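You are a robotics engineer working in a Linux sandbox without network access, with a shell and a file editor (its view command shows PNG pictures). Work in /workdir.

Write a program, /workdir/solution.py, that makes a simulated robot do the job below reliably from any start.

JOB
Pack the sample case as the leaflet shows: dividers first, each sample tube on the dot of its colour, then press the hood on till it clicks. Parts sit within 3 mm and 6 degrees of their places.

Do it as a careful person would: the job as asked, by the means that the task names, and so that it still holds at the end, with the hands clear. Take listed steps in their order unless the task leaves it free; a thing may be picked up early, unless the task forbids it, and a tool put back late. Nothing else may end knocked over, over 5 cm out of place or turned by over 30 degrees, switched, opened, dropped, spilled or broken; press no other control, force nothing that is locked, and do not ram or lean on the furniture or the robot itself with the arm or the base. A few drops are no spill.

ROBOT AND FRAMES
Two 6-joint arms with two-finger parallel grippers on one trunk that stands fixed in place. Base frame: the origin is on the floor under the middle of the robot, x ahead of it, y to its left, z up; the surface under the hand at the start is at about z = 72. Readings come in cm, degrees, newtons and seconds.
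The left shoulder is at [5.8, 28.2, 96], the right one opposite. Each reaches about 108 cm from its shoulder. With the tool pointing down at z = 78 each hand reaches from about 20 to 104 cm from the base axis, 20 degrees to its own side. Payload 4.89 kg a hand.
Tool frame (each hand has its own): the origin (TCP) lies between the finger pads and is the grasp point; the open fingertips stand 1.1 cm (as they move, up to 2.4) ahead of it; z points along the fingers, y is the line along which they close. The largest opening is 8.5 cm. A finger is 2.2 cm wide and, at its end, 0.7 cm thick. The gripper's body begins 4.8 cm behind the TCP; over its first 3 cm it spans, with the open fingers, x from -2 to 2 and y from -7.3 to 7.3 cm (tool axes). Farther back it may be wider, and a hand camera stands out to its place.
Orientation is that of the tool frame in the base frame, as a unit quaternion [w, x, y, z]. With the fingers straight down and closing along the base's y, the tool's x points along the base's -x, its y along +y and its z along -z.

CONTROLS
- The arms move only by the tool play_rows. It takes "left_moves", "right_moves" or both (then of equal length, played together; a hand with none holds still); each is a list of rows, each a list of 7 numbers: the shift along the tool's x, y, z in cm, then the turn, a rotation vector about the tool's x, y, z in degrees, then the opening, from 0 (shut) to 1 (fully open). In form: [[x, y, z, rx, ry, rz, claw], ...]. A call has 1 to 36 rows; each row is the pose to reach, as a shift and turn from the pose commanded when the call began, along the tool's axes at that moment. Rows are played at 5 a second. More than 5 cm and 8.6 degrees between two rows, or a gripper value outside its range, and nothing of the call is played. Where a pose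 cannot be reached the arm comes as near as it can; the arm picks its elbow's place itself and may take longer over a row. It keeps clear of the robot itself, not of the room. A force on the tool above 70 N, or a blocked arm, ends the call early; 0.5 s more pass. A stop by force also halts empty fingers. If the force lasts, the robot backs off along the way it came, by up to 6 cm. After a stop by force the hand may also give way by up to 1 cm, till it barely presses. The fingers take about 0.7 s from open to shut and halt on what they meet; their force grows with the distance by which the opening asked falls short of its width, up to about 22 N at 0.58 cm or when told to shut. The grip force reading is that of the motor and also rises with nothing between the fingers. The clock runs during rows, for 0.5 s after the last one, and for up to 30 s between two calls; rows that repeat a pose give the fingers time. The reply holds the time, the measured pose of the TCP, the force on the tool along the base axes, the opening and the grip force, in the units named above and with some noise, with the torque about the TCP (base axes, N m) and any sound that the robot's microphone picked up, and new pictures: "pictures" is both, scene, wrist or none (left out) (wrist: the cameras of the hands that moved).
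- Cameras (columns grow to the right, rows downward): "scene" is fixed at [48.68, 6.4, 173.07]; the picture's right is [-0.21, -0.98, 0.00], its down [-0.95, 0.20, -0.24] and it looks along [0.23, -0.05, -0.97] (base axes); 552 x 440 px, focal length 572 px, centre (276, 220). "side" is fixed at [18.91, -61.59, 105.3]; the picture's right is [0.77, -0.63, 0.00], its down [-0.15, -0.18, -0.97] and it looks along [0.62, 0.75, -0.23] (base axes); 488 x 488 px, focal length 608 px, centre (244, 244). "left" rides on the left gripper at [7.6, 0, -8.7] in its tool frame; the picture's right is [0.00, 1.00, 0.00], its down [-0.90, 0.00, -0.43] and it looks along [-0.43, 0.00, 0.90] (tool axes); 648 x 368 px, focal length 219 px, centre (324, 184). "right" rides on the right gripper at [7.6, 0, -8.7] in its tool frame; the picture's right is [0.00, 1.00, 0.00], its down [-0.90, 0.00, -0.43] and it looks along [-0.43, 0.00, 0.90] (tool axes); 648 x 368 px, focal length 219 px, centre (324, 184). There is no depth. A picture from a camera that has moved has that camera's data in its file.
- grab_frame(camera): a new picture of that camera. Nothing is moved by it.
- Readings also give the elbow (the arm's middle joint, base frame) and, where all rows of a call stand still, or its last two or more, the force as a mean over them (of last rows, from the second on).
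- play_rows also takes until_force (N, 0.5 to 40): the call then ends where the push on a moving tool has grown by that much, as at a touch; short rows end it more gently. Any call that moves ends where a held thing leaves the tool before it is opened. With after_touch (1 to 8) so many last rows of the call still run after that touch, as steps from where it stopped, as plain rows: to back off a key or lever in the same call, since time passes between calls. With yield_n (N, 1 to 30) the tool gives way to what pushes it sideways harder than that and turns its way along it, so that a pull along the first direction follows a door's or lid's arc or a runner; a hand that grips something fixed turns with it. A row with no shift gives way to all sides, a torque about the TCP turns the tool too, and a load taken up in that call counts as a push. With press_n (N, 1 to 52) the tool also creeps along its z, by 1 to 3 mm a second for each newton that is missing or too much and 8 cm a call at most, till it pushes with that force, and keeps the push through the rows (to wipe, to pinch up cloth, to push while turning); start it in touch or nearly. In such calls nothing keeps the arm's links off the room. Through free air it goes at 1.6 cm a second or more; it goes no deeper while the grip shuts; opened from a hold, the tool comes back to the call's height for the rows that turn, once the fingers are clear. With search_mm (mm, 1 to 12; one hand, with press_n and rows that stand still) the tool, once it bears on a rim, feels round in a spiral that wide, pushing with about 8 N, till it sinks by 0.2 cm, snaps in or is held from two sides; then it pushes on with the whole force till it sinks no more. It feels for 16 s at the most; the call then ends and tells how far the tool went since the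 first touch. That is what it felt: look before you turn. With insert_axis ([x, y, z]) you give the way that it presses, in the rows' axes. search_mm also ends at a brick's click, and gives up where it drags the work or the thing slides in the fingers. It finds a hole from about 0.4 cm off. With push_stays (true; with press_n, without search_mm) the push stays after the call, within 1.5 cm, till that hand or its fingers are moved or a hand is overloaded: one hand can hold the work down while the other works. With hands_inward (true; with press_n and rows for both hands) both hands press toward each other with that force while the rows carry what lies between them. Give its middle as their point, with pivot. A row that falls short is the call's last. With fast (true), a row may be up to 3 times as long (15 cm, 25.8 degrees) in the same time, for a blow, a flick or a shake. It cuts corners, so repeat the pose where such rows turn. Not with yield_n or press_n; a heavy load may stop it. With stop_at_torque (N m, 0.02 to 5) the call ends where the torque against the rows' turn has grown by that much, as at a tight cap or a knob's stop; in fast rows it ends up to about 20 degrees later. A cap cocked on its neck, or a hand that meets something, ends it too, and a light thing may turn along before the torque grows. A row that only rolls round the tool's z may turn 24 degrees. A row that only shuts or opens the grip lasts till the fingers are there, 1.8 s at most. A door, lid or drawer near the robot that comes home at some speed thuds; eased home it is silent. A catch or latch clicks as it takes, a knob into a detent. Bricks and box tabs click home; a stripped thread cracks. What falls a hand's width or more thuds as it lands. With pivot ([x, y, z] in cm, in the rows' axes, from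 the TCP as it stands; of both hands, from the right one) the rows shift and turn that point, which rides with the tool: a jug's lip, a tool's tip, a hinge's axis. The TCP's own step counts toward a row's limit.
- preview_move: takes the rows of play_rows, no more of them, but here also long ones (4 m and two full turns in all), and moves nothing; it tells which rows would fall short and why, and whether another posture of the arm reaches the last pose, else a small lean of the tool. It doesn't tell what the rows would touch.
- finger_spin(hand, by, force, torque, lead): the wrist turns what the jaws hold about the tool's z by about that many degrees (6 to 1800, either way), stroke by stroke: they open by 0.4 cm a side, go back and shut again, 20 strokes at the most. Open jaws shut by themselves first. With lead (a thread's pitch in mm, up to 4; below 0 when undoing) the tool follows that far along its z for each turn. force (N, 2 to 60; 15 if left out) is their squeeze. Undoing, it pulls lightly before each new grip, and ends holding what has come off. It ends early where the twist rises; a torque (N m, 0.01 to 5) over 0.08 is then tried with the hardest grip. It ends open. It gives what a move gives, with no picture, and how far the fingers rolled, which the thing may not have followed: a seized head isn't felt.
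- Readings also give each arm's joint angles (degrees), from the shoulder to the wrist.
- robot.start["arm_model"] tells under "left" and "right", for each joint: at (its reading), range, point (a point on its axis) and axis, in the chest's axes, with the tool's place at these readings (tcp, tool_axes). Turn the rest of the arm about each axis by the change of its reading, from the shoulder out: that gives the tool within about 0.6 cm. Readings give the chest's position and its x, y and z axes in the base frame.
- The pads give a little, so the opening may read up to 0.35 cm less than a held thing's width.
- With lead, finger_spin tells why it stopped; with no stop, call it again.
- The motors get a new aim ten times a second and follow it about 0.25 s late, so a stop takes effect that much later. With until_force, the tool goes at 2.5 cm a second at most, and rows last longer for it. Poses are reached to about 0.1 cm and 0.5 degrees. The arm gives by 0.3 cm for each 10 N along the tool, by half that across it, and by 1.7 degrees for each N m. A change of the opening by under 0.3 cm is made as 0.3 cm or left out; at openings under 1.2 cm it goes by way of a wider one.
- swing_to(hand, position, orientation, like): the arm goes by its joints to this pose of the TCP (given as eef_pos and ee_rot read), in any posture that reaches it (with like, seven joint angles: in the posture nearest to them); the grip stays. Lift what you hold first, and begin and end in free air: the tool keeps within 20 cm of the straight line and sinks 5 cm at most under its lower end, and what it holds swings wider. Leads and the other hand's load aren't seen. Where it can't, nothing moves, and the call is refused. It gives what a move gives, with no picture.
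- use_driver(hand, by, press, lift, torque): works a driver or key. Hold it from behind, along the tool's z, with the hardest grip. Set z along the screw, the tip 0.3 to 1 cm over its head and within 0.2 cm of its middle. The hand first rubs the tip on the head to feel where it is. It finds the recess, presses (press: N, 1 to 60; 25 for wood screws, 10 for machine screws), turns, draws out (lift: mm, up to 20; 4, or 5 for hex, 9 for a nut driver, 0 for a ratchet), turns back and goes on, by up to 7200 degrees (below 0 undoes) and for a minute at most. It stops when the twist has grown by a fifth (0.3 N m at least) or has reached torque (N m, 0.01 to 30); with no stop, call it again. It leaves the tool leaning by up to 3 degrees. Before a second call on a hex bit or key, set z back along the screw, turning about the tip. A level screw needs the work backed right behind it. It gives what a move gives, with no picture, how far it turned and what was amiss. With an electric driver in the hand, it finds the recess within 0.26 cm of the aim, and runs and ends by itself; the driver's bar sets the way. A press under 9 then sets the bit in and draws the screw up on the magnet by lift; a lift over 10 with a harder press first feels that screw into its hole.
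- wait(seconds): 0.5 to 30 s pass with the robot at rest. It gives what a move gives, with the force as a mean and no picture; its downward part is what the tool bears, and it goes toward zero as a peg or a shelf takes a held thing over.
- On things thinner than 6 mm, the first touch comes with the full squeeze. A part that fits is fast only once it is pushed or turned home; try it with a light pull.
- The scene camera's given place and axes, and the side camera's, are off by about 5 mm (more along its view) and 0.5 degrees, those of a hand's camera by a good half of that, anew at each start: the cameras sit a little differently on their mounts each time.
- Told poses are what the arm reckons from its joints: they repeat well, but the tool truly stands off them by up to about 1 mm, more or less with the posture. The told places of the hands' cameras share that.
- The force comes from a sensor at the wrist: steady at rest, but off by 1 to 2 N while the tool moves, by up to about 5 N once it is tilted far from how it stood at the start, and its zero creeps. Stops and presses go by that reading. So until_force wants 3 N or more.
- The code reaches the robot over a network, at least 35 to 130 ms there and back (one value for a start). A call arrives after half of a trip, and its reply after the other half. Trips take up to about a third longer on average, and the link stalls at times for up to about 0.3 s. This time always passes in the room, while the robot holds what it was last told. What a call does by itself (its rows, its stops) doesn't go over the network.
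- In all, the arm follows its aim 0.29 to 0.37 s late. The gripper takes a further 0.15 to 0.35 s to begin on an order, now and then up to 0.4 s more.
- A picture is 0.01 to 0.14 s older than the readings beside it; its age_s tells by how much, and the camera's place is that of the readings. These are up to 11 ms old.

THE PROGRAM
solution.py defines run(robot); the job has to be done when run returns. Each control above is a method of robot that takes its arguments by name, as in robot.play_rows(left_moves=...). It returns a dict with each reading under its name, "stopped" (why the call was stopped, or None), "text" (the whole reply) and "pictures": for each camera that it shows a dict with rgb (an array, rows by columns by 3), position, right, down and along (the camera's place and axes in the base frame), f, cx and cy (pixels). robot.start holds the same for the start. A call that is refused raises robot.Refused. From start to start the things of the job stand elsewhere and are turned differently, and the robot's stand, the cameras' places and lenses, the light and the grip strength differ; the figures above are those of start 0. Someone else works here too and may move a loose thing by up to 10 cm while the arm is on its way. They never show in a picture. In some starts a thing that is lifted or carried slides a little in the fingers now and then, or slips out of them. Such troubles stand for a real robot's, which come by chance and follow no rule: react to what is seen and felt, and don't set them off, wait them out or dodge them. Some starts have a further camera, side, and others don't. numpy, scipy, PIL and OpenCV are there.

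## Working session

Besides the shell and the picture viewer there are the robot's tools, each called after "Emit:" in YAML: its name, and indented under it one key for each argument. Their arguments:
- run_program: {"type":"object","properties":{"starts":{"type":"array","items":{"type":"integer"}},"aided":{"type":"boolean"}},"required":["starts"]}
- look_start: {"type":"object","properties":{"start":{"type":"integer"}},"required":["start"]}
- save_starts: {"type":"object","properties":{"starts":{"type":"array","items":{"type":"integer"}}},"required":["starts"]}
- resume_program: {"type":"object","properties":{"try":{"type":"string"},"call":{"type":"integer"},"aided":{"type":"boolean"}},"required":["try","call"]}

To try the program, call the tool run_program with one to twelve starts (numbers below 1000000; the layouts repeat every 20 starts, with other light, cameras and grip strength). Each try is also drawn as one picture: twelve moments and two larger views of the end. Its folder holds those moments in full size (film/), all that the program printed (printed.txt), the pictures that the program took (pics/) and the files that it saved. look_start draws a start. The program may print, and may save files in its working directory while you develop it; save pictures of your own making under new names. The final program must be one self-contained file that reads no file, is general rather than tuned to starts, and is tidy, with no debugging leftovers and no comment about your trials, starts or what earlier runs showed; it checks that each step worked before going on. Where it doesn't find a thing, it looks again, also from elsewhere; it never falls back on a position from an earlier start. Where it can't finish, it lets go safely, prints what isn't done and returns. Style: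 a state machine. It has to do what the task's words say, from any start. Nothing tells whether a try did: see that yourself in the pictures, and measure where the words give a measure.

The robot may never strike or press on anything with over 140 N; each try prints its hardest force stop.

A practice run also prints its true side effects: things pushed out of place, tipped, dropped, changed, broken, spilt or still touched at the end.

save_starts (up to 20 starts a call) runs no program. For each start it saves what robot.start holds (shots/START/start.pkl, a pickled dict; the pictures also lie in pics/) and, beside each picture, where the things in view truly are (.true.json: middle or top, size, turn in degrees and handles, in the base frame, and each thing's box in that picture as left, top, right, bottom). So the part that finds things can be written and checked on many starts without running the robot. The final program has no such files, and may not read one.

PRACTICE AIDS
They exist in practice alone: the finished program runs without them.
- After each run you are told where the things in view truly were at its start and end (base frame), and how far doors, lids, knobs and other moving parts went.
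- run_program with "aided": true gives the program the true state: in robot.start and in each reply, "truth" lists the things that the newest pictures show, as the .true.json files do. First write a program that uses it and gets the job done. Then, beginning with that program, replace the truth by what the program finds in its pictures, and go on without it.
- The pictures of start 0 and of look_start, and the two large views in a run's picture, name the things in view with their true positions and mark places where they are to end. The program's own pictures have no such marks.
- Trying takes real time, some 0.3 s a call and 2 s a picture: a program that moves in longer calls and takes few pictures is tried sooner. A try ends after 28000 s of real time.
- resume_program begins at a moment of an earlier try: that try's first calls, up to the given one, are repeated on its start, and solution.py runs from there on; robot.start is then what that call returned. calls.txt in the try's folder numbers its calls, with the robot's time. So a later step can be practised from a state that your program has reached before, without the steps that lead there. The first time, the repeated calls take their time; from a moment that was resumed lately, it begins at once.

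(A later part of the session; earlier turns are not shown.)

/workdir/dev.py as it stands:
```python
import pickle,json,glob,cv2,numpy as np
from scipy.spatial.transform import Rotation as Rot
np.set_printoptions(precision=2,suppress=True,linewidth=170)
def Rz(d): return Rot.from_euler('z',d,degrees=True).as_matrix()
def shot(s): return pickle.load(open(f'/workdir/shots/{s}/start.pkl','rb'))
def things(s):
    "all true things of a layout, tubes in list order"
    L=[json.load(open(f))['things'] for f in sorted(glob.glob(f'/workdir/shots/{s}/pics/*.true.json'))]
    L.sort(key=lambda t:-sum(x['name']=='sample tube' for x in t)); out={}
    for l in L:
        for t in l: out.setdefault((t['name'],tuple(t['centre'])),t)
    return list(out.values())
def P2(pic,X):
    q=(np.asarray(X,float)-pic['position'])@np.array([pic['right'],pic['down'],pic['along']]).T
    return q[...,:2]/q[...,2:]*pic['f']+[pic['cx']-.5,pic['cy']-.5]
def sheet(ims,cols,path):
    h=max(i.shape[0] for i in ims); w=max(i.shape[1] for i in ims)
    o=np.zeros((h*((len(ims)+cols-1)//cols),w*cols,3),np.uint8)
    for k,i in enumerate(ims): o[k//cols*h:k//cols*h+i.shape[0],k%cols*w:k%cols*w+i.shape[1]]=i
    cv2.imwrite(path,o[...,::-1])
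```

```bash
cd /workdir && cat src/p5_world.py
```

```text
# ---------------------------------------------------------------- the table as last seen

class World:
    """Where the case, the rack and the parts are, kept up to date from pictures."""

    def __init__(self):
        self.parts = packing_list()
        self.hood = self.parts[-1]
        self.case = self.rack = None
        self.rack_shape = rack_shape()

    def case_shape(self):
        packed = [part for part in self.parts[:-1] if part.packed]
        shape = case_shape([part.paint for part in packed if isinstance(part, Tube)])
        for part in packed:
            shape.include(part.shape, part.seat, 1.0 if isinstance(part, Tube) else 0.01)
        return shape

    def blocks(self, without=None, case=True, rack=True, glass=True):
        """The bulk of all that is known on the table."""
        blocks = []
        if case and self.case is not None:
            blocks += [block.at(self.case) for block in case_shape().blocks]
        if rack and self.rack is not None:
            blocks += [block.at(self.rack) for block in self.rack_shape.blocks]
        for part in self.parts:
            if part is not without and (case or not part.packed) and (glass or part is not self.hood):
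                blocks += part.blocks()
        return blocks

    def clearance(self, tool, opening, part):
        """How much room a hand has from the table and from all on it but the part."""
        blocks = hand_blocks(tool, opening)
        return min(room(blocks, self.blocks(part)), lowest(blocks) - TABLE)

    def find_case(self, views, radius=14):
        """Update the case's pose; gives how far it has moved, or None if it isn't seen."""
        shape, others = self.case_shape(), self.blocks(case=False, glass=False)
        found = []
        if self.case is not None:
            same = Sighting(shape, self.case, views, 0.4 * LEVEL, others)
            veiled = self.hood.pose is not None and self.in_case(self.hood.middle(), 3)
            if same.edges > 0.7 and same.paint > 0.45 or veiled and same.edges > 0.42:
                return self.set_case(same.pose)
            found.append(same)
        centre = place(views[0].camera() if self.case is None else self.case)
        found += search(shape, seeds_around(centre, radius, 0.9, range(0, 360, 9)), views, LEVEL, others)
        best = max(found, key=lambda sighting: sighting.score, default=None)
        return self.set_case(best.pose) if best and best.edges > 0.5 and best.score > 0.85 else None

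    def set_case(self, pose):
        moved = np.inf if self.case is None else norm(between(self.case, pose) * (1, 1, 1, 0, 0, 0.15))
        self.case = pose
        for part in self.parts:
            if part.packed:
                part.pose = pose @ part.seat
        return moved

    def align(self, views):
        """Take out what error is left in the cameras' places, so that all pictures agree on the case."""
        shape, others = self.case_shape(), self.blocks(case=False, glass=False)
        for view in views:
            seen = fit(shape, self.case, [view], np.array([0.1, 0.1, 0.05, 0.1, 0.1, 0.1]), others)
            view.told = self.case @ inv(seen) @ view.told

    def in_case(self, points, margin=0.0):
        return (abs(apply(inv(self.case), points)[..., :2]) < np.add((9.05, 4.85), margin)).all(-1)

    def find_rack(self, views, centre, radius):
        """Update the rack's pose, and that of the dividers in it; tells whether it was seen."""
        shape, others = self.rack_shape, self.blocks(rack=False, glass=False)
        found = [] if self.rack is None else [Sighting(shape, self.rack, views, 0.5 * LEVEL, others)]
        if not found or found[0].edges < 0.7 or found[0].paint < 0.3:
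            found += search(shape, seeds_around(centre, radius, 0.9, range(0, 180, 9)), views, LEVEL, count=2)
        best = max(found, key=lambda sighting: sighting.score, default=None)
        if best is None or best.edges < 0.45 or best.paint < 0.2:
            return False
        if self.rack is not None:
            best.pose = nearest([best.pose, best.pose @ turn('z', 180)], self.rack)
            for part in self.parts:
                if isinstance(part, Divider) and part.pose is not None and not part.packed:
                    if (abs(apply(inv(self.rack), part.middle())) < (8.8, 5.5, 3)).all():
                        part.pose = best.pose @ inv(self.rack) @ part.pose
        self.rack = best.pose
        return True

    def find(self, part, views, centre, radius, fallen=True):
        """Look for a part around a point, standing and, if need be, fallen; tells whether it was seen."""
        def merit(sighting):
            misses = sum(norm(part.middle(sighting.pose) - miss) < 2 for miss in part.misses)
            return sighting.score + 0.1 * (sighting.shape is part.standing) - 0.25 * misses

        found = self.standing(part, views, centre, radius)
        if fallen and max(map(merit, found), default=0) < 1.6:
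            found += self.fallen(part, views, centre, radius)
        best = max(filter(part.convinces, found), key=merit, default=None)
        if best:
            part.shape, part.pose = best.shape, best.pose
        return bool(best)

    def standing(self, part, views, centre, radius):
        if isinstance(part, Divider):
            return self.racked(part, views, centre, radius)
        others = self.blocks(part, glass=False)
        if isinstance(part, Tube):
            return search(part.standing, seeds_around(centre, radius, 0.6, [0]), views, part.play, others)
        seeds = seeds_around(centre, radius, 0.8, range(0, 180, 9))
        found = search(part.standing, seeds[~self.in_case(seeds[:, :3, 3], 4)], views, part.play, others, count=6)
        return found + [Sighting(part.standing, self.case @ part.seat, views, part.play)]

    def racked(self, part, views, centre, radius):
        """The sightings of a divider in the rack's slots: outer ones first, as they are easier to get at."""
        if not self.find_rack(views, centre, radius + 5):
            return []
        taken = [other.middle() for other in self.parts
                 if isinstance(other, Divider) and other is not part and other.pose is not None]
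        slots = [self.rack @ move(0, y, FLOOR) for y in sorted(RACK_SLOTS, key=abs, reverse=True)]
        slots = [slot for slot in slots if all(norm(part.middle(slot) - middle) > 1.5 for middle in taken)]
        shape, spread = part.standing, part.play * (1, 1, 0.3, 0.3, 0.3, 0.5)
        found = [Sighting(shape, climb(shape, slot, views, spread), views, part.play) for slot in slots]
        found = [sighting for sighting in found if part.convinces(sighting)]
        return [sighting for sighting in found if sighting.edges > max(other.edges for other in found) - 0.15][:1]

    def fallen(self, part, views, centre, radius):
        """The sightings of a part in any attitude, around the points that have its paint."""
        points = painted_points(part.paint, views, centre, radius)
        attitudes = (np.array(part.attitudes()) @ move(*-np.array(part.heart))).astype(np.float32)
        corners = np.vstack([block.corners() for block in part.loose.blocks])
        depths = (attitudes[:, 2, :3] @ corners.T).min(1) + attitudes[:, 2, 3]
        i, j = np.nonzero(points[:, 2:] + depths > TABLE - 0.6)
        seeds = attitudes[j]
        seeds[:, :3, 3] += points[i]
        others = self.blocks(part, glass=False)
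        found = search(part.loose, seeds, views, part.tumble, others, count=10) if len(seeds) else []
        return [Sighting(part.loose, pose, views, 0.5 * part.tumble, others)
                for sighting in found[:3] for pose in part.lookalikes(sighting.pose)]

    def refine(self, part, views):
        """Fit a part where it was last seen; tells whether it is still there."""
        sighting = Sighting(part.shape, part.pose, views, part.play, self.blocks(part, glass=False))
        if part.convinces(sighting):
            part.pose = sighting.pose
        return part.convinces(sighting)

    def confirm(self, part, views):
        """Tells whether the pictures show a part in its seat."""
        part.shape, part.pose = part.standing, self.case @ part.seat
        return self.refine(part, views) and part.sits_in(self.case)


# ---------------------------------------------------------------- planning

class Plan(NamedTuple):
    cost: float
    hand: Hand = None
    grip: Grip = None
    pose: np.ndarray = None    # of the part


NO_PLAN = Plan(np.inf)


def cheapest(plans, *extras):
    """The best of some plans, with further costs that are worked out only where they can matter."""
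    best = NO_PLAN
    for plan in sorted(plans, key=lambda plan: plan.cost):
        cost = plan.cost
        for extra in extras:
            if cost < best.cost:
                cost += extra(plan)
        if cost < best.cost:
            best = plan._replace(cost=cost)
    return best


def crowding(spare):
    return 10 * max(0.3 - spare, 0) if spare > -0.25 else np.inf


def plan_seat(world, part, hand, grip):
    """Which way round the part best goes into the case."""
    plans = [Plan(max(hand.effort(raised(seat @ grip.pose, height)) for height in (0, 9)), hand, grip, seat)
             for seat in part.seats(world.case)]
    return cheapest(plans, lambda plan: crowding(world.clearance(plan.pose @ grip.pose, grip.width + 1.2, part)))


def plan_hand_over(world, part, giver, held):
    """Where one hand should offer the part, and how the other then takes it."""
    taker, plans = giver.other, []
    giving = hand_blocks(held.pose, held.opening)
    for yaw, grip in itertools.product(part.twins, part.grips()[:5]):
        grip = grip._replace(pose=turn('z', yaw) @ grip.pose)
        ways = np.array([-held.pose[:3, 2], -grip.pose[:3, 2]])
        if not -0.6 < ways[0] @ ways[1] < 0.6 or grip.pose[:3, 0] @ ways[0] > 0.3:
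            continue
        up, across = unit(ways.sum(0)), unit(ways[0] - ways[1]) * giver.side
        upright = np.eye(4)
        upright[:3, :3] = np.cross(across, up), across, up
        for lean in (-20, 0, 20):
            pose = move(60, 0, TABLE + 20) @ turn('y', lean) @ upright
            plans.append(Plan(giver.effort(pose @ held.pose) + taker.effort(grip.tool(pose, 5)) + grip.cost, taker, grip, pose))
    return cheapest(plans, lambda plan: crowding(room(hand_blocks(plan.grip.pose, plan.grip.opening), giving) - 0.4),
                    lambda plan: plan_seat(world, part, taker, plan.grip).cost)


def plan_grasp(world, part, hands):
    """The hand, the grip and the way round that are easiest at both ends and clear of other things."""
    plans, onward = [], {}
    for hand, yaw, grip in itertools.product(hands, part.twins, part.grips()):
        pose = part.pose @ turn('z', yaw)
        tool = pose @ grip.pose
        if 180 - tilt(tool) < 48:
            cost = max(hand.effort(tool), hand.effort(raised(tool, 9))) + ((180 - tilt(tool)) / 14) ** 2 + grip.cost
            plans.append(Plan(cost + 0.2 * (hand is not hands[0]), hand, grip, pose))

    def next_step(plan):
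        key = plan.hand, plan.grip.pose.tobytes()
        if key not in onward:
            onward[key] = (plan_seat if plan.grip.final else plan_hand_over)(world, part, plan.hand, plan.grip).cost
        return onward[key]

    return cheapest(plans, lambda plan: crowding(world.clearance(plan.pose @ plan.grip.pose, plan.grip.opening, part)), next_step)
```

```bash
cd /workdir && cat src/p6_job.py
```

```text
# ---------------------------------------------------------------- the job

PATIENCE = 9


class State(Enum):
    CALIBRATE = auto()
    SURVEY = auto()
    CHOOSE = auto()
    LOCATE = auto()
    SEEK = auto()
    PICK = auto()
    HAND_OVER = auto()
    CARRY = auto()
    INSERT = auto()
    CHECK = auto()
    INSPECT = auto()
    PRESS = auto()
    RECOVER = auto()
    GIVE_UP = auto()
    FINISH = auto()
    STOPPED = auto()


class Job:
    """The state machine. Each state is the method of its name, which returns the next state."""

    def __init__(self, robot):
        self.rig, self.world = Rig(robot), World()
        self.uncalibrated = list(self.rig.hands)
        self.part = None                 # the part in work
        self.hand = self.rig.hands[1]    # the hand that works on it
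        self.grip = None                 # how the hand holds it; None while it doesn't
        self.origin = None               # the tool's pose where it was picked up
        self.setbacks = 0                # since the last part went in

    def run(self):
        state = State.CALIBRATE
        while state is not State.STOPPED:
            try:
                state = getattr(self, state.name.lower())()
            except Trouble as trouble:
                print(f'{state.name.lower()} {self.part.name if self.part else "camera"}: {trouble}')
                self.setbacks += 1
                last_steps = {State.GIVE_UP: State.FINISH, State.FINISH: State.STOPPED}
                state = last_steps.get(state, State.RECOVER if self.setbacks < PATIENCE else State.GIVE_UP)

    # -- looking round

    def overview(self, hand):
        """Pictures of the table from high up, on this hand's side."""
        hand.take_turn()
        y = 22 if hand.side > 0 else -10
        return [hand.look(flat(x, y, 0, TABLE + 29) @ DOWN @ turn('y', -lean), FULL_OPENING)
                for x, lean in ((56, 0), (78, 10))]

    def panorama(self):
        """Pictures of the whole table, and the middle of what they show."""
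        views = [view for hand in self.rig.hands[::-1] for view in self.overview(hand)]
        self.world.find_case(views, 40)
        return views, np.mean([place(view.camera()) for view in views], axis=0) + (12, 0, 0)

    def calibrate(self):
        """Learn where a hand's camera truly sits, from pictures of the case."""
        hand, world = self.uncalibrated[0], self.world
        hand.mount[:] = 0
        shape = world.case_shape()

        def seeming_pose(views, centre, radius):
            found = search(shape, seeds_around(centre, radius, 0.9, range(0, 360, 9)), views, UNCALIBRATED)
            if not found or found[0].edges < 0.55 or found[0].paint < 0.35:
                raise Trouble('the case is not in sight')
            return found[0].pose

        pose = seeming_pose(self.overview(hand), place(hand.pose) - (8, 0, 0), 42)
        poses, views = [], []
        for stand in ((32, 0, 0, 0), (21, -75, 0, 0), (22, -30, 0, 28), (22, 0, -25, 0), (22, 30, 0, -28), (21, 75, 0, 0)):
            views.append(hand.look(hand.viewpoint(place(pose), *stand)))
            pose = seeming_pose(views[-1:], place(pose), 13)
            poses.append(pose)
        pose, share = calibrate(shape, poses, views)
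        if share < 0.6:
            raise Trouble('the pictures of the case disagree')
        world.set_case(pose)
        self.uncalibrated.pop(0)
        return State.CALIBRATE if self.uncalibrated else State.SURVEY

    def survey(self):
        """Note where everything is."""
        views, centre = self.panorama()
        for part in self.world.parts:
            self.world.find(part, views, centre, 48, fallen=False)
        self.setbacks = 0
        return State.CHOOSE

    def choose(self):
        """Go on to the next part; the dividers, and then the tubes, are first looked over together."""
        parts = self.world.parts
        self.part = next((part for part in parts if not part.packed), None)
        if self.part is None:
            return State.FINISH
        if any(part.packed and not part.inspected and type(part) is not type(self.part) for part in parts):
            return State.INSPECT
        return State.SEEK if self.part.pose is None else State.LOCATE

    def seek(self):
        """Look for a lost part: with each hand around where it was last seen, then all over the table."""
        part, world = self.part, self.world
        if part.pose is not None:
            spot = np.r_[part.middle()[:2], TABLE + 2]
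            part.pose = None
            for hand in sorted(self.rig.hands, key=lambda hand: norm(hand.base - spot)):
                hand.take_turn()
                views = [hand.look(hand.viewpoint(spot, 27, 0, pitch, roll), FULL_OPENING)
                         for pitch, roll in ((0, 25), (-22, 0), (0, -25))]
                world.find_case(views)
                if any(world.find(part, views, spot, radius) for radius in (12, 24)):
                    return State.LOCATE
        if not world.find(part, *self.panorama(), 48):
            raise Trouble('it is nowhere in sight')
        return State.LOCATE

    # -- taking a part

    def locate(self):
        """Look at the part from close by, till it is seen where the hand expects it."""
        part, world = self.part, self.world
        for _ in range(3):
            plan = plan_grasp(world, part, (self.hand, self.hand.other))
            expected = part.middle()
            hand = self.hand = plan.hand or min(self.rig.hands, key=lambda hand: norm(hand.base - expected))
            yaw = -hand.posture(plan.pose @ plan.grip.pose)[1] if plan.hand else 0
            hand.take_turn()
            views = [hand.look(hand.viewpoint(expected, 21, yaw, -8, roll), FULL_OPENING) for roll in (16, -16)]
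            if not (world.find(part, views, expected, 13, part.shape is part.loose)
                    or world.find(part, views[1:], expected, 13, fallen=False)):
                part.misses.append(expected)
                raise Trouble('it is not where it was')
            if norm(part.middle() - expected) < 3:
                break
        if part.sits_in(world.case) and (part is not world.hood or self.rig.clicked):
            part.inspected = True
            return self.done()
        return State.PICK

    def pick(self):
        part, world = self.part, self.world
        _, hand, grip, pose = plan_grasp(world, part, (self.hand, self.hand.other))
        if hand is None:
            raise Trouble('no hand can get at it')
        self.hand, part.pose = hand, pose
        hand.take_turn()
        ready = grip.tool(part.pose, 3)
        hand.travel(raised(ready, max(CLEAR_HEIGHT - lowest(hand_blocks(ready, grip.opening)), 0)), grip.opening)
        if hand.feel(ready, hold=2, pictures='wrist'):
            raise Trouble('something is in the way')
        if not world.refine(part, [hand.view(self.rig.reply['pictures'][hand.name])]):
            raise Trouble('it is no longer there')
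        self.take(hand, grip)
        self.origin = hand.pose
        part.misses.clear()
        return State.CARRY if grip.final else State.HAND_OVER

    def take(self, hand, grip):
        """Close a hand on the part. One that lies flat is pinched with the fingertips down on what it lies on."""
        part = self.part
        pinch = isinstance(part, Divider) and grip.width > 1
        hand.go(grip.tool(part.pose, 2.6))
        hand.feel(grip.tool(part.pose, -0.35 if pinch else 0), pace=0.3 if pinch else 0.5)
        if norm(place(hand.pose) - place(grip.tool(part.pose))) > 0.5:
            raise Trouble('the fingers met something')
        if pinch:
            hand.go(hand.aim @ move(z=fingertip(grip.opening) - fingertip(grip.width)))
        hand.grip(0)
        if not hand.holds(grip.width):
            hand.grip(grip.opening)
            raise Trouble('the fingers missed it')
        self.hand, self.grip = hand, grip
        part.shape = part.loose
        self.check_hold()

    def check_hold(self):
        self.part.pose = self.hand.pose @ inv(self.grip.pose)
        if not self.hand.holds(self.grip.width):
            raise Trouble('it is not in the fingers')

    def lift(self):
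        self.hand.other.park()
        self.hand.rise([block.at(inv(self.grip.pose)) for block in self.part.shape.blocks], pace=1.5)
        self.check_hold()

    def see_hold(self, views):
        """See how the part truly sits in the fingers; tells whether that could be made out."""
        part, spread = self.part, self.grip.slide()
        others = self.world.blocks(part, glass=False)
        starts = [part.pose, climb(part.shape, part.pose, views, spread, others)]
        best = max((Sighting(part.shape, start, views, spread, others) for start in starts),
                   key=lambda sighting: sighting.edges)
        if best.edges > 0.4:
            part.pose, self.grip = best.pose, self.grip._replace(pose=inv(best.pose) @ self.hand.pose)
        return best.edges > 0.4

    def hand_over(self):
        """Pass a fallen part to the other hand, which takes it the way it has to go in."""
        part, giver = self.part, self.hand
        self.lift()
        _, taker, grip, pose = plan_hand_over(self.world, part, giver, self.grip)
        if taker is None:
            raise Trouble('the other hand can not take it over')
        giver.go(placed(giver.aim, (*place(giver.aim)[:2], pose[2, 3])), pace=3)
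        giver.travel(pose @ self.grip.pose, pace=3)
        for distance in (12, 4):
            views = [taker.look(grip.tool(part.pose if distance < 12 else pose, distance), grip.opening), giver.look()]
            self.check_hold()
            if not self.see_hold(views):
                raise Trouble('it can not be made out in the fingers')
        held = self.grip
        self.take(taker, grip)
        giver.grip(held.opening)
        giver.go(giver.aim @ move(z=-8), pace=2)
        return State.CARRY

    # -- putting it in

    def above_seat(self, height):
        """The tool's pose that holds the part so high over its seat, the same way round as it is now."""
        return raised(nearest(self.part.seats(self.world.case), self.part.pose) @ self.grip.pose, height)

    def height(self):
        """How high the held part is over its seat."""
        return self.hand.pose[2, 3] - self.above_seat(0)[2, 3]

    def carry(self):
        """Bring the part over its seat, following the case if that has been moved."""
        part, hand, world = self.part, self.hand, self.world
        for _ in range(3):
            self.lift()
            seat = plan_seat(world, part, hand, self.grip).pose
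            if seat is None:
                raise Trouble('its seat is out of reach')
            view = hand.look(raised(seat @ self.grip.pose, CLEAR_HEIGHT - seat[2, 3]), pace=3)
            self.check_hold()
            moved = world.find_case([view])
            if moved is None:
                raise Trouble('the case is not in sight')
            if moved < 1:
                return State.INSERT
        raise Trouble('the case does not stay in one place')

    def side_view(self, point):
        """A pose for the free hand from which it sees a point slantwise, along the line on which the fingers close."""
        hand, other = self.hand, self.hand.other
        busy = hand_blocks(hand.pose, hand.gap) + self.part.blocks()
        options = []
        for azimuth, distance in itertools.product(range(40, 156, 12), (26, 30, 34, 40)):
            tool = (flat(*point[:2], other.side * (azimuth - 90), point[2]) @ turn('x', -53 * other.side)
                    @ move(z=distance) @ turn('x', 33 * other.side) @ DOWN @ turn('y', 10) @ move(*-np.array(LENS)))
            sight = unit(place(tool)[:2] - point[:2])
            cost = other.effort(tool) + 5 * (1 - abs(sight @ hand.pose[:2, 1])) + distance / 6 + ((azimuth - 100) / 50) ** 2
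            options.append((cost, tool))
        for cost, tool in sorted(options, key=lambda option: option[0]):
            blocks = hand_blocks(tool, 0)
            if np.isfinite(cost) and lowest(blocks) > CLEAR_HEIGHT and room(blocks, busy) > 2.9:
                return tool
        raise Trouble('the free hand finds no place to look from')

    def both_views(self):
        """What the two hands see of the case, which has to be where it was."""
        views = [self.hand.look(self.hand.aim), self.hand.other.look()]
        moved = self.world.find_case(views)
        if moved is None or moved > 1:
            raise Trouble('the case is not where it was')
        self.world.align(views)
        return views

    def aim_from(self, height):
        """Stop a little over a height, see how the part hangs there, and set it right."""
        if self.hand.feel(self.above_seat(height + 0.7), hold=1):
            raise Trouble('something is in the way')
        self.check_hold()
        self.see_hold(self.both_views())
        self.hand.go(self.above_seat(height + 0.5), hold=1)

    def lower(self):
        """Let the part down by feel; tells whether it came to rest in its seat."""
        part, hand = self.part, self.hand
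        for width in (0, 0.18, 0.18, 0.3, 0.3):
            if width:
                hand.jiggle(part.pose[:3, :2].T, width)
            stages = [(height, pace) for height, pace in ((part.entry - 0.5, 0.15), (-0.4, 0.3)) if height < self.height() - 0.1]
            touched = any(hand.feel(self.above_seat(height), pace=pace) for height, pace in stages)
            self.check_hold()
            note('  height', round(self.height(), 2))
            if self.height() < part.slack:
                return touched
        return False

    def insert(self):
        part, hand = self.part, self.hand
        hand.other.travel(self.side_view(apply(self.world.case @ part.seat, 5 * UP)), 0)
        if part.hover > part.entry:
            self.aim_from(part.hover)
        for _ in range(3):
            self.aim_from(part.entry)
            if self.lower():
                return State.PRESS if part is self.world.hood else State.CHECK
            hand.go(self.above_seat(part.entry + 1), pace=1)
        raise Trouble('it does not go in')

    def let_go(self):
        self.hand.grip(min(self.grip.width + 1.2, FULL_OPENING))
        self.grip = None
        self.hand.rise()

    def check(self):
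        """Let go, and look whether the part sits in its place."""
        self.let_go()
        if not self.world.confirm(self.part, self.both_views()):
            raise Trouble('it does not sit right')
        return self.done()

    def done(self):
        print(f'packed the {self.part.name}')
        self.part.packed, self.part.shape = True, self.part.standing
        self.setbacks = 0
        return State.CHOOSE

    def inspect(self):
        """Look over the packed parts before the next kind goes in; one that is amiss is taken up again."""
        hand, world = self.hand, self.world
        hand.take_turn()
        views = [hand.look(hand.viewpoint(apply(world.case, 3 * UP), 22, 0, -8, roll), FULL_OPENING) for roll in (12, -12)]
        if world.find_case(views) is None:
            raise Trouble('the case is not in sight')
        for part in world.parts:
            if part.packed and not part.inspected:
                part.packed = part.inspected = world.confirm(part, views)
        return State.CHOOSE

    def press(self):
        """Press the hood down, harder by steps, till it clicks."""
        for force in (8, 14, 20, 27, 34, 42, 50):
            if not self.rig.clicked:
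                self.hand.push(force)
        self.hand.push(2)
        note('  pressed', self.rig.clicked, self.height())
        if not self.rig.clicked or self.height() > 0.4:
            raise Trouble('it does not click')
        self.let_go()
        return self.done()

    # -- when something has gone wrong

    def recover(self):
        """Get clear. With the part still held, find the case again; without it, find the part."""
        hand = self.hand
        if self.grip and not hand.holds(self.grip.width):
            self.part.pose, self.grip = hand.pose @ inv(self.grip.pose), None
        if not self.grip:
            for each in (hand, hand.other):
                each.rise()
            if self.uncalibrated:
                return State.CALIBRATE
            return State.SEEK if self.part else State.SURVEY
        if not self.grip.final:
            hand.other.go(hand.other.aim @ move(z=-6), pace=2)
            return State.HAND_OVER
        self.lift()
        views = [hand.look(placed(hand.aim, (*place(self.origin)[:2], hand.aim[2, 3])), pace=3)]
        self.check_hold()
        views.append(hand.other.look(self.side_view(apply(self.world.case, 5 * UP)), 0))
        self.world.find_case(views, 20)
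        return State.CARRY

    def give_up(self):
        """Set down what is held where it was picked up."""
        hand = self.hand
        if self.grip:
            self.lift()
            hand.travel(placed(hand.aim, (*place(self.origin)[:2], hand.aim[2, 3])), pace=3)
            hand.feel(raised(hand.aim, TABLE - 0.3 - lowest(self.part.blocks())))
            self.let_go()
        return State.FINISH

    def finish(self):
        missing = [part.name for part in self.world.parts if not part.packed]
        print('Not done: ' + ', '.join(missing) if missing else 'The case is packed and shut.')
        for hand in self.rig.hands:
            hand.park()
        return State.STOPPED


def run(robot):
    Job(robot).run()
```

```bash
cd /workdir && cat src/harness.py build.py summ2.py ldev.py; ls; ls runs | tail -30
```

```text
# ================================================================ DEV HARNESS (not in the final program)
import pickle, time, traceback, copy
np.set_printoptions(precision=2, suppress=True, linewidth=170)
LOG = []; EVENTS = []; NOTES = []; JOB = [None]; STATE = ['']; CALLS = [0]
def note(*a):
    NOTES.append(' '.join(str(x) for x in a))
def _truth(r):
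    T = r.get('truth')
    return None if T is None else (T['things'] if isinstance(T, dict) else T)
_view = Hand.view
def view(self, picture):
    v = _view(self, picture); j = JOB[0]; r = LASTR[0]
    v.index = len(LOG)
    LOG.append(dict(pic={**picture, 'rgb': cv2.imencode('.png', picture['rgb'])[1]}, hand=self.name, T=self.pose, gap=self.gap, To=self.other.pose, gapo=self.other.gap,
                    mount=self.mount.copy(), truth=_truth(r), state=STATE[0], part=j.part.name if j.part else None, call=CALLS[0]))
    return v
Hand.view = view
LASTR = [None]
class Spy:
    def __init__(s, robot): s.robot = robot; s.start = robot.start; s.Refused = robot.Refused
    def __getattr__(s, n):
        def f(**k):
            r = getattr(s.robot, n)(**k); LASTR[0] = r; CALLS[0] += 1
            extra = [l for l in r['text'].split('\n') if l and not l.startswith(('time', 'left_', 'right_', 'chest', 'right joints', 'left joints'))] if n == 'play_rows' else []
            if n == 'play_rows':
                h = 'left' if 'left_moves' in k else 'right'
                if extra or r['stopped'] or 'press_n' in k:
                    note('   #%d' % CALLS[0], h[0], np.array(r[h + '_eef_pos']), 'F', r[h + '_contact_force'], 'T', r[h + '_ft_torque'], 'gap', r[h + '_finger_gap'], (r['stopped'] or '').replace('the force on the tool changed by as much as', 'force')[:60], [e[:150] for e in extra if e[:20] not in (r['stopped'] or '')])
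            return r
        return f
def _near(name, pose, part):
    want = {'Divider': 'divider', 'Tube': 'sample tube', 'Hood': 'case hood'}[type(part).__name__] if part else 'sample case'
    mid = part.middle(pose) if part else apply(pose, 1.55 * UP)
    T = [t for l in LOG[-2:] for t in (l['truth'] or []) if t['name'].endswith(want)]
    if not T: return ''
    t = min(T[::-1], key=lambda t: round(norm(mid - t['centre']), 1))
    return 'err%s tilt %.1f/%s' % (mid - t['centre'], tilt(pose), t['tilt'])
_S = Sighting.__init__
SIGHT = []
def _sinit(s, *a, **k): _S(s, *a, **k); SIGHT.append('%.2f+%.2f' % (s.edges, s.paint))
Sighting.__init__ = _sinit
def _wrap(cls, name, after):
    old = getattr(cls, name)
    def new(self, *a, **k):
        n = len(SIGHT); out = old(self, *a, **k); after(self, out, a, ' '.join(SIGHT[n:][:7]).replace('0.', '.')); return out
    setattr(cls, name, new)
def _ix(views): return [v.index for v in views]
_wrap(World, 'find_case', lambda w, o, a, s: (note('  case', _ix(a[0]), o if o is None else round(o, 2), s, _near('', w.case, None) if o is not None else ''), EVENTS.append(('case', _ix(a[0]), w.case, [p.name for p in w.parts if p.packed]))))
_wrap(World, 'find', lambda w, o, a, s: (note('  find', a[0].name, _ix(a[1]), o, s, (_near('', a[0].pose, a[0]) + (' LOOSE' if a[0].shape is a[0].loose else '')) if o else ''), EVENTS.append(('loose' if a[0].shape is a[0].loose else 'find', _ix(a[1]), a[0].pose if o else None, a[0].name))))
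_wrap(World, 'refine', lambda w, o, a, s: (note('  refine', a[0].name, _ix(a[1]), o, s, _near('', a[0].pose, a[0])), EVENTS.append(('loose' if a[0].shape is a[0].loose else 'refine', _ix(a[1]), a[0].pose, a[0].name))))
_wrap(World, 'confirm', lambda w, o, a, s: note('  confirm', o, between(w.case @ a[0].seat, a[0].pose)))
_wrap(World, 'fallen', lambda w, o, a, s: note('  fallen', ' '.join('%.2f+%.2f' % (x.edges, x.paint) for x in o)))
_m = Job.see_hold
def see_hold(j, views):
    g = j.grip; o = _m(j, views)
    note('  hold', _ix(views), ' '.join(SIGHT[-2:]), 'slid', between(inv(g.pose), inv(j.grip.pose)), _near('', j.part.pose, j.part))
    EVENTS.append(('loose', _ix(views), j.part.pose, j.part.name)); return o
Job.see_hold = see_hold
_pg = plan_grasp
def plan_grasp(*a):
    t = time.process_time(); o = _pg(*a)
    note('  plan', o.hand and (o.hand.name, 'cost %.1f slant %.0f width %.1f' % (o.cost, 180 - tilt(o.pose @ o.grip.pose), o.grip.width), o.grip.final), 'cpu %.1f' % (time.process_time() - t)); return o
CAL = []
_cal = calibrate
def calibrate(*a):
    o = _cal(*a); CAL.append((round(o[1], 2), _near('', o[0], None))); return o
SNAP = {}
for st in State:
    if hasattr(Job, st.name.lower()):
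        def mk(n, old):
            def new(j):
                STATE[0] = n; w = j.world
                SNAP[CALLS[0]] = dict(state=n, case=w.case, rack=w.rack, parts=[(p.pose, p.packed, p.inspected, p.shape is p.loose) for p in w.parts], part=w.parts.index(j.part) if j.part else None,
                                      hand=j.rig.hands.index(j.hand) if j.hand else None, grip=j.grip and tuple(j.grip), origin=j.origin, clicked=j.rig.clicked, mounts=[h.mount.copy() for h in j.rig.hands],
                                      aims=[h.aim for h in j.rig.hands], openings=[h.opening for h in j.rig.hands], uncal=len(j.uncalibrated))
                note(n.upper(), j.part.name if j.part else '', j.hand.name if j.hand else '', '#%d' % CALLS[0], 't=%.0f' % j.rig.reply['time'])
                try: return old(j)
                except Trouble as t: note('TROUBLE', t); raise
                finally:
                    if n == 'calibrate': note('  mounts', j.rig.hands[0].mount, j.rig.hands[1].mount, ' '.join(SIGHT[-8:]), CAL[-1:])
            return new
        setattr(Job, st.name.lower(), mk(st.name.lower(), getattr(Job, st.name.lower())))
_print = print
def print(*a):
    note('>', *a)
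    if not str(a[0]).startswith('packed'): _print(*a)
def restore(j, s):
    w = j.world; w.case, w.rack = s['case'], s['rack']
    for p, (pose, packed, ins, loose) in zip(w.parts, s['parts']): p.pose, p.packed, p.inspected, p.shape = pose, packed, ins, p.loose if loose else p.standing
    j.part = None if s['part'] is None else w.parts[s['part']]; j.hand = None if s['hand'] is None else j.rig.hands[s['hand']]
    j.grip, j.origin, j.rig.clicked = s['grip'] and Grip(*s['grip']), s['origin'], s['clicked']; j.uncalibrated = j.rig.hands[2 - s['uncal']:]
    for h, m, a, o in zip(j.rig.hands, s['mounts'], s['aims'], s['openings']): h.mount[:] = m; h.aim = a; h.opening = o
    first = [getattr(j, s['state'])]; real = j.calibrate
    j.calibrate = lambda: first.pop()() if first else real()
def run(robot):
    t0 = time.process_time(); j = JOB[0] = Job(Spy(robot)); LASTR[0] = robot.start
    if RESUME: restore(j, RESUME); CALLS[0] = RESUME['call']
    try:
        EXTRA(j); j.run()
    except Exception: _print(traceback.format_exc()[-1200:]); note(traceback.format_exc())
    finally:
        _print('calls', CALLS[0], 'pics', len(LOG), 'cpu %.0f' % (time.process_time() - t0), 't %.0f' % j.rig.reply['time'])
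        pickle.dump((LOG, EVENTS), open('log.pkl', 'wb')); pickle.dump(SNAP, open('snap.pkl', 'wb')); open('notes.txt', 'w').write('\n'.join(NOTES))
RESUME = None
def EXTRA(j): pass
"""build.py [final] | [resume RUN CALL] [extra FILE]"""
import sys,glob,pickle,ast
a=sys.argv[1:]
s=''.join(open(f).read() for f in sorted(glob.glob('/workdir/src/p[0-9]_*.py')))
if 'final' not in a:
    s+=open('/workdir/src/harness.py').read()
    if 'resume' in a:
        i=a.index('resume'); S=pickle.load(open(f'/workdir/runs/{a[i+1]}/snap.pkl','rb'))[int(a[i+2])]; S['call']=int(a[i+2])
        s+=f'RESUME = pickle.loads({pickle.dumps(S)!r})\n'; print('resume at',S['state'])
    if 'extra' in a: s+=open(a[a.index('extra')+1]).read()
ast.parse(s); open('/workdir/solution.py','w').write(s); print(len(s.split('\n')),'lines')
import sys,glob,re
import numpy as np
for d in sorted(glob.glob(f'/workdir/runs/{sys.argv[1]}*')):
    try: N=open(d+'/notes.txt').read().split('\n')
    except Exception: continue
    hs=[];part='';catch=[];conf=[];hold=[];cases=[];ref=[];snap=''
    for l in N:
        m=re.match(r'([A-Z_]+) (.*?) (left|right) #',l)
        if m: part=m[2].replace(' divider','').replace(' tube','').replace(' short','')
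        if l.startswith('  height') and float(l.split()[1])>.25: catch.append(part+':'+l.split()[1])
        if l.startswith('  confirm'):
            v=np.array(l[l.index('[')+1:l.index(']')].split(),float); conf.append((round(float(np.linalg.norm(v[:3])),2),round(float(np.linalg.norm(v[3:])),1),part,l.split()[1]))
        if l.startswith('  hold'):
            e=max(float(x) for x in re.findall(r'(\d\.\d\d)\+',l)); v=np.array(l[l.index('slid [')+6:].split(']')[0].split(),float); hold.append((e,part,round(float(np.linalg.norm(v[:3])),2),round(float(np.linalg.norm(v[3:])),1)))
        if l.startswith('  case'):
            m=re.search(r'\] (\S+) (\d?\.\d\d)\+(-?\d?\.\d\d)',l); cases.append((float(m[2]),float(m[3]),part))
        if l.startswith('  refine'):
            m=re.search(r'(True|False) (\d?\.\d\d)\+(-?\d?\.\d\d)',l)
            if m[1]=='True': ref.append((float(m[2]),float(m[3]),l.split('[')[0][9:].strip()))
        if 'heard' in l and 'snap' in l: snap=re.search(r'F (\[.*?\])',l)[1]
    print(d.split('/')[-1],N[-1][:40],'snap',snap,'catch',' '.join(catch))
    if len(sys.argv)>2: print('   confirm',max(conf,default=0),max(conf,key=lambda c:c[1],default=0),[c for c in conf if c[3]!='True'],'hold',min(hold,default=0),max(hold,key=lambda h:h[2],default=0),'case',min(cases,default=0),'refine',min(ref,default=0),min(ref,key=lambda r:r[1],default=0))
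exec(open('/workdir/vdev.py').read())
for f in sorted(glob.glob('/workdir/src/p[3-9]_*.py')): exec(open(f).read())
def load(run):
    L,E=pickle.load(open(f'/workdir/runs/{run}/log.pkl','rb')); return L,E
def lview(l,mount=None):
    pic={**l['pic'],'rgb':cv2.imdecode(l['pic']['rgb'],1)}
    return View(pic,l['mount'].copy() if mount is None else mount,[b.at(l['T']) for b in finger_blocks(l['gap'])]+hand_blocks(l['To'],l['gapo']))
PARTS={p.name:p for p in packing_list()}
def show(run,ids,z=3,crop=(200,150),cols=3,path='/workdir/tmp/a.png',kinds=None):
    L,E=load(run); ims=[]
    for i in ids:
        v=lview(L[i]); items=[]
        for k,ix,pose,x in E:
            if i in ix and pose is not None and (kinds is None or k in kinds):
                items.append((case_shape([n.split()[0] for n in x]) if k=='case' else PARTS[x].loose if k in('measure','loose') else PARTS[x].standing,pose))
        im=draw(v,items,z,crop if items else None) if items or not crop else cv2.resize(v.rgb,(int(crop[0]*z),int(crop[0]*z*368/648)))
        cv2.putText(im,str(i),(5,20),0,.7,(255,255,0),2); ims.append(im)
    sheet(ims,cols,path)
ba0.py
ba1.py
ba2.py
build.py
colstat.py
dev.py
fitdims.py
ldev.py
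lib0.py
old
pics
proto_core.py
proto_run.py
runs
shots
solution.py
src
start0
summ.py
summ2.py
t_hold.py
t_hood.py
t_plan.py
t_side.py
t_start.py
t_tubes.py
tmp
vdev.py
005_start5
005_start7
006_start1
006_start10
006_start11
006_start12
006_start13
006_start14
006_start15
006_start16
006_start17
006_start19
006_start5
006_start8
008_start2
009_start2
010_start2
011_start2
012_start2
013_start2
014_start100
014_start101
014_start102
014_start103
014_start104
014_start105
014_start106
014_start107
014_start108
014_start109
```

```bash
cd /workdir && grep -n -A60 "LOCATE white tube" runs/014_start104/notes.txt | cut -c1-220 | head -90; cat vdev.py; ls runs/014_start104
```

```text
287:LOCATE white tube left #311 t=668
288-  plan ('left', 'cost 0.7 slant 10 width 1.6', True) cpu 0.1
289-  find white tube [142, 143] True .86+.91 .33+.52 .29+.56 err[-0.01 -0.04 -0.01] tilt 0.5/0
290-PICK white tube left #313 t=679
291-  plan ('left', 'cost 0.6 slant 8 width 1.6', True) cpu 0.1
292-  refine white tube [144] True .80+.93 err[-0.   -0.07  0.04] tilt 0.8/0
293-CARRY white tube left #318 t=688
294-  case [145] 0.05 .80+.88 err[-0.   -0.03  0.05] tilt 0.0/0
295-INSERT white tube left #320 t=694
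296-  case [146, 147] 0.03 .80+.68 err[ 0.02 -0.05  0.05] tilt 0.0/0
297-  hold [146, 147] 0.67+0.15 0.67+0.16 slid [-0.07  0.01 -0.    0.3   0.8  -0.  ] err[ 0.04 -0.08 -0.03] tilt 0.8/1
298-  case [148, 149] 0.03 .77+.68 err[ 0.02 -0.06  0.05] tilt 0.0/0
299-  hold [148, 149] 0.75+0.10 0.62+0.10 slid [ 0.04  0.01  0.04  0.1  -0.7   0.  ] err[ 0.02 -0.11 -0.02] tilt 0.9/0
300-   #331 l [74.06  5.53 80.45] F [-0.4, -0.4, 0.4] T [0.02, -0.15, 0.0] gap 1.6 stopped in row 9 (left hand): force was asked; the commanded []
301-  height 0.08
302-CHECK white tube left #331 t=713
303-  case [150, 151] 0.01 .75+.72 err[ 0.   -0.07  0.05] tilt 0.0/0
304-  refine white tube [150, 151] True .80+.81 err[ 0.02 -0.08  0.04] tilt 0.7/0
305-  confirm True [ 0.07  0.02  0.06 -0.17 -0.65  0.  ]
306-> packed the white tube
307-CHOOSE white tube left #335 t=717
308-INSPECT hood left #335 t=717
309-  case [152, 153] 0.05 .90+.81 err[-0.   -0.02  0.05] tilt 0.0/0
310-  refine black tube [152, 153] True .81+.63 err[-0.05  0.07  0.04] tilt 2.0/0
311-  confirm True [-0.01  0.2   0.07  1.69 -1.05  0.  ]
312-  refine red tube [152, 153] True .85+.94 err[ 0.05 -0.09 -0.07] tilt 0.8/0
313-  confirm True [ 0.02 -0.01 -0.04 -0.12 -0.8   0.  ]
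314-  refine yellow tube [152, 153] True .92+.94 err[ 0.05 -0.09  0.  ] tilt 0.5/0
315-  confirm True [ 0.01 -0.02  0.03 -0.2  -0.45  0.  ]
316-  refine blue tube [152, 153] True .90+.93 err[ 0.07 -0.09 -0.07] tilt 0.4/0
317-  confirm True [ 0.01  0.08 -0.05  0.15 -0.4   0.  ]
318-  refine purple tube [152, 153] True .85+.92 err[ 0.11 -0.04 -0.08] tilt 0.5/0
319-  confirm True [-0.05  0.05 -0.05  0.32 -0.44  0.  ]
320-  refine orange tube [152, 153] True .88+.72 err[ 0.07 -0.05 -0.01] tilt 0.5/0
321-  confirm True [ 0.04 -0.03  0.01 -0.17 -0.52  0.  ]
322-  refine green tube [152, 153] True .85+.65 err[ 0.04 -0.05 -0.07] tilt 0.8/0
323-  confirm True [ 0.04  0.04 -0.04  0.61 -0.46  0.  ]
324-  refine white tube [152, 153] True .77+.86 err[ 0.03 -0.06  0.01] tilt 0.8/0
325-  confirm True [ 0.01 -0.02  0.03 -0.76 -0.23  0.  ]
326-CHOOSE hood left #338 t=725
327-LOCATE hood left #338 t=725
328-  plan ('left', 'cost 2.4 slant 1 width 1.2', True) cpu 0.1
329-  find hood [154, 155] True .83+.85 .65+.63 .82+.86 .56+.49 .25+-.08 err[ 0.01 -0.31 -0.16] tilt 0.6/0
330-PICK hood left #340 t=730
331-  plan ('left', 'cost 2.4 slant 1 width 1.2', True) cpu 0.1
332-  refine hood [156] True .92+.63 err[-0.05 -0.31 -0.14] tilt 0.8/0
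333-CARRY hood left #345 t=740
334-  case [157] 0.06 .58+.02 err[-0.02 -0.07  0.05] tilt 0.0/0
335-INSERT hood left #347 t=744
336-  case [158, 159] 0.03 .67+.11 err[ 0.01 -0.06  0.05] tilt 0.0/0
337-  hold [158, 159] 0.73+0.27 0.82+0.28 slid [-0.24  0.04  0.06  0.14 -1.33 -0.21] err[ 0.06 -0.04 -0.07] tilt 1.6/1
338-  case [160, 161] 0.01 .56+.09 err[ 0.03 -0.07  0.05] tilt 0.0/0
339-  hold [160, 161] 0.89+0.29 0.89+0.29 slid [ 0.01  0.01  0.04  0.05  0.13 -0.  ] err[ 0.05 -0.01 -0.04] tilt 0.2/1
340-   #358 l [71.92 11.34 82.67] F [0.4, -0.2, 1.0] T [0.07, 0.05, 0.02] gap 1.2 stopped in row 5 (left hand): force was asked; the commanded []
341-  height 0.15
342-PRESS hood left #358 t=763
343-   #359 l [71.92 11.35 82.65] F [-1.5, 0.7, 6.9] T [0.01, 0.06, 0.05] gap 1.2  []
344-   #360 l [71.93 11.34 82.64] F [-2.9, 1.1, 13.1] T [0.04, 0.1, 0.06] gap 1.2  []
345-   #361 l [71.93 11.35 82.64] F [-2.3, 0.7, 18.9] T [0.06, 0.19, 0.05] gap 1.2  []
346-   #362 l [71.92 11.38 82.54] F [-6.7, 2.6, 25.3] T [0.06, 0.21, 0.05] gap 1.2  ['heard: snap']
347-   #363 l [71.92 11.38 82.54] F [-0.1, -0.3, 0.7] T [0.01, -0.04, 0.04] gap 1.2  []
import pickle,json,glob,time,sys
for f in ('p0_head','p1_shapes','p2_vision'): exec(open(f'/workdir/src/{f}.py').read())
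from dev import shot,things,sheet
np.set_printoptions(precision=2,suppress=True,linewidth=170)
def tool(p,R):
    T=move(*p); T[:3,:3]=R; return T
def mkview(l,mount=None):
    pic=l['pic']; v=View(pic,np.zeros(6) if mount is None else mount)
    T=l['T'] if 'T' in l else tool(l['p'],l['R'])
    v.blocks=[b.at(T) for b in finger_blocks(l['gap'])]; return v
def startviews(s):
    S=shot(s); out=[]
    for h in ('left','right'):
        q=S[h+'_ee_rot']; R=Rotation.from_quat([*q[1:],q[0]]).as_matrix()
        out.append(mkview(dict(pic=S['pictures'][h],p=S[h+'_eef_pos'],R=R,gap=S[h+'_finger_gap'])))
    return out
def draw(view,items,z=2,crop=None,others=(),mask=False):
    im=view.rgb.copy()
    if mask: im[~view.clear]=(im[~view.clear]*.6+(90,0,90)).astype(np.uint8)
    im=cv2.resize(im,None,fx=z,fy=z,interpolation=cv2.INTER_CUBIC); P=[]
    for shape,pose in items:
        pts,pix,nn,sg=view.outline(shape,pose,others); P.append(view.project(apply(pose,shape.edges[:,:3])))
        if not len(pts): continue
        off,st=view.trace(pix,nn,sg,2)
        for p,o,s in zip(pix,off,st):
            cv2.circle(im,tuple(((p+.5)*z*16-8).astype(int).tolist()),14,(0,255,0) if abs(o)<.9 and s>.015 else (255,0,0),-1,cv2.LINE_AA,4)
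    if crop:
        c=np.vstack(P).mean(0) if crop is True or len(crop)==2 else crop[2:]; w,h=(200,150) if crop is True else crop[:2]
        x0=int(np.clip(c[0]-w/2,0,648-w)*z); y0=int(np.clip(c[1]-h/2,0,368-h)*z); im=im[y0:y0+int(h*z),x0:x0+int(w*z)]
    return im
def tthings(l):
    T=l['truth']; return T['things'] if isinstance(T,dict) else T
def tpose(t): return flat(*t['centre'][:2],t['yaw'],t['foot_top_z'][0])
calls.txt
film
film.png
log.pkl
notes.txt
pics
printed.txt
snap.pkl
solution.py
```

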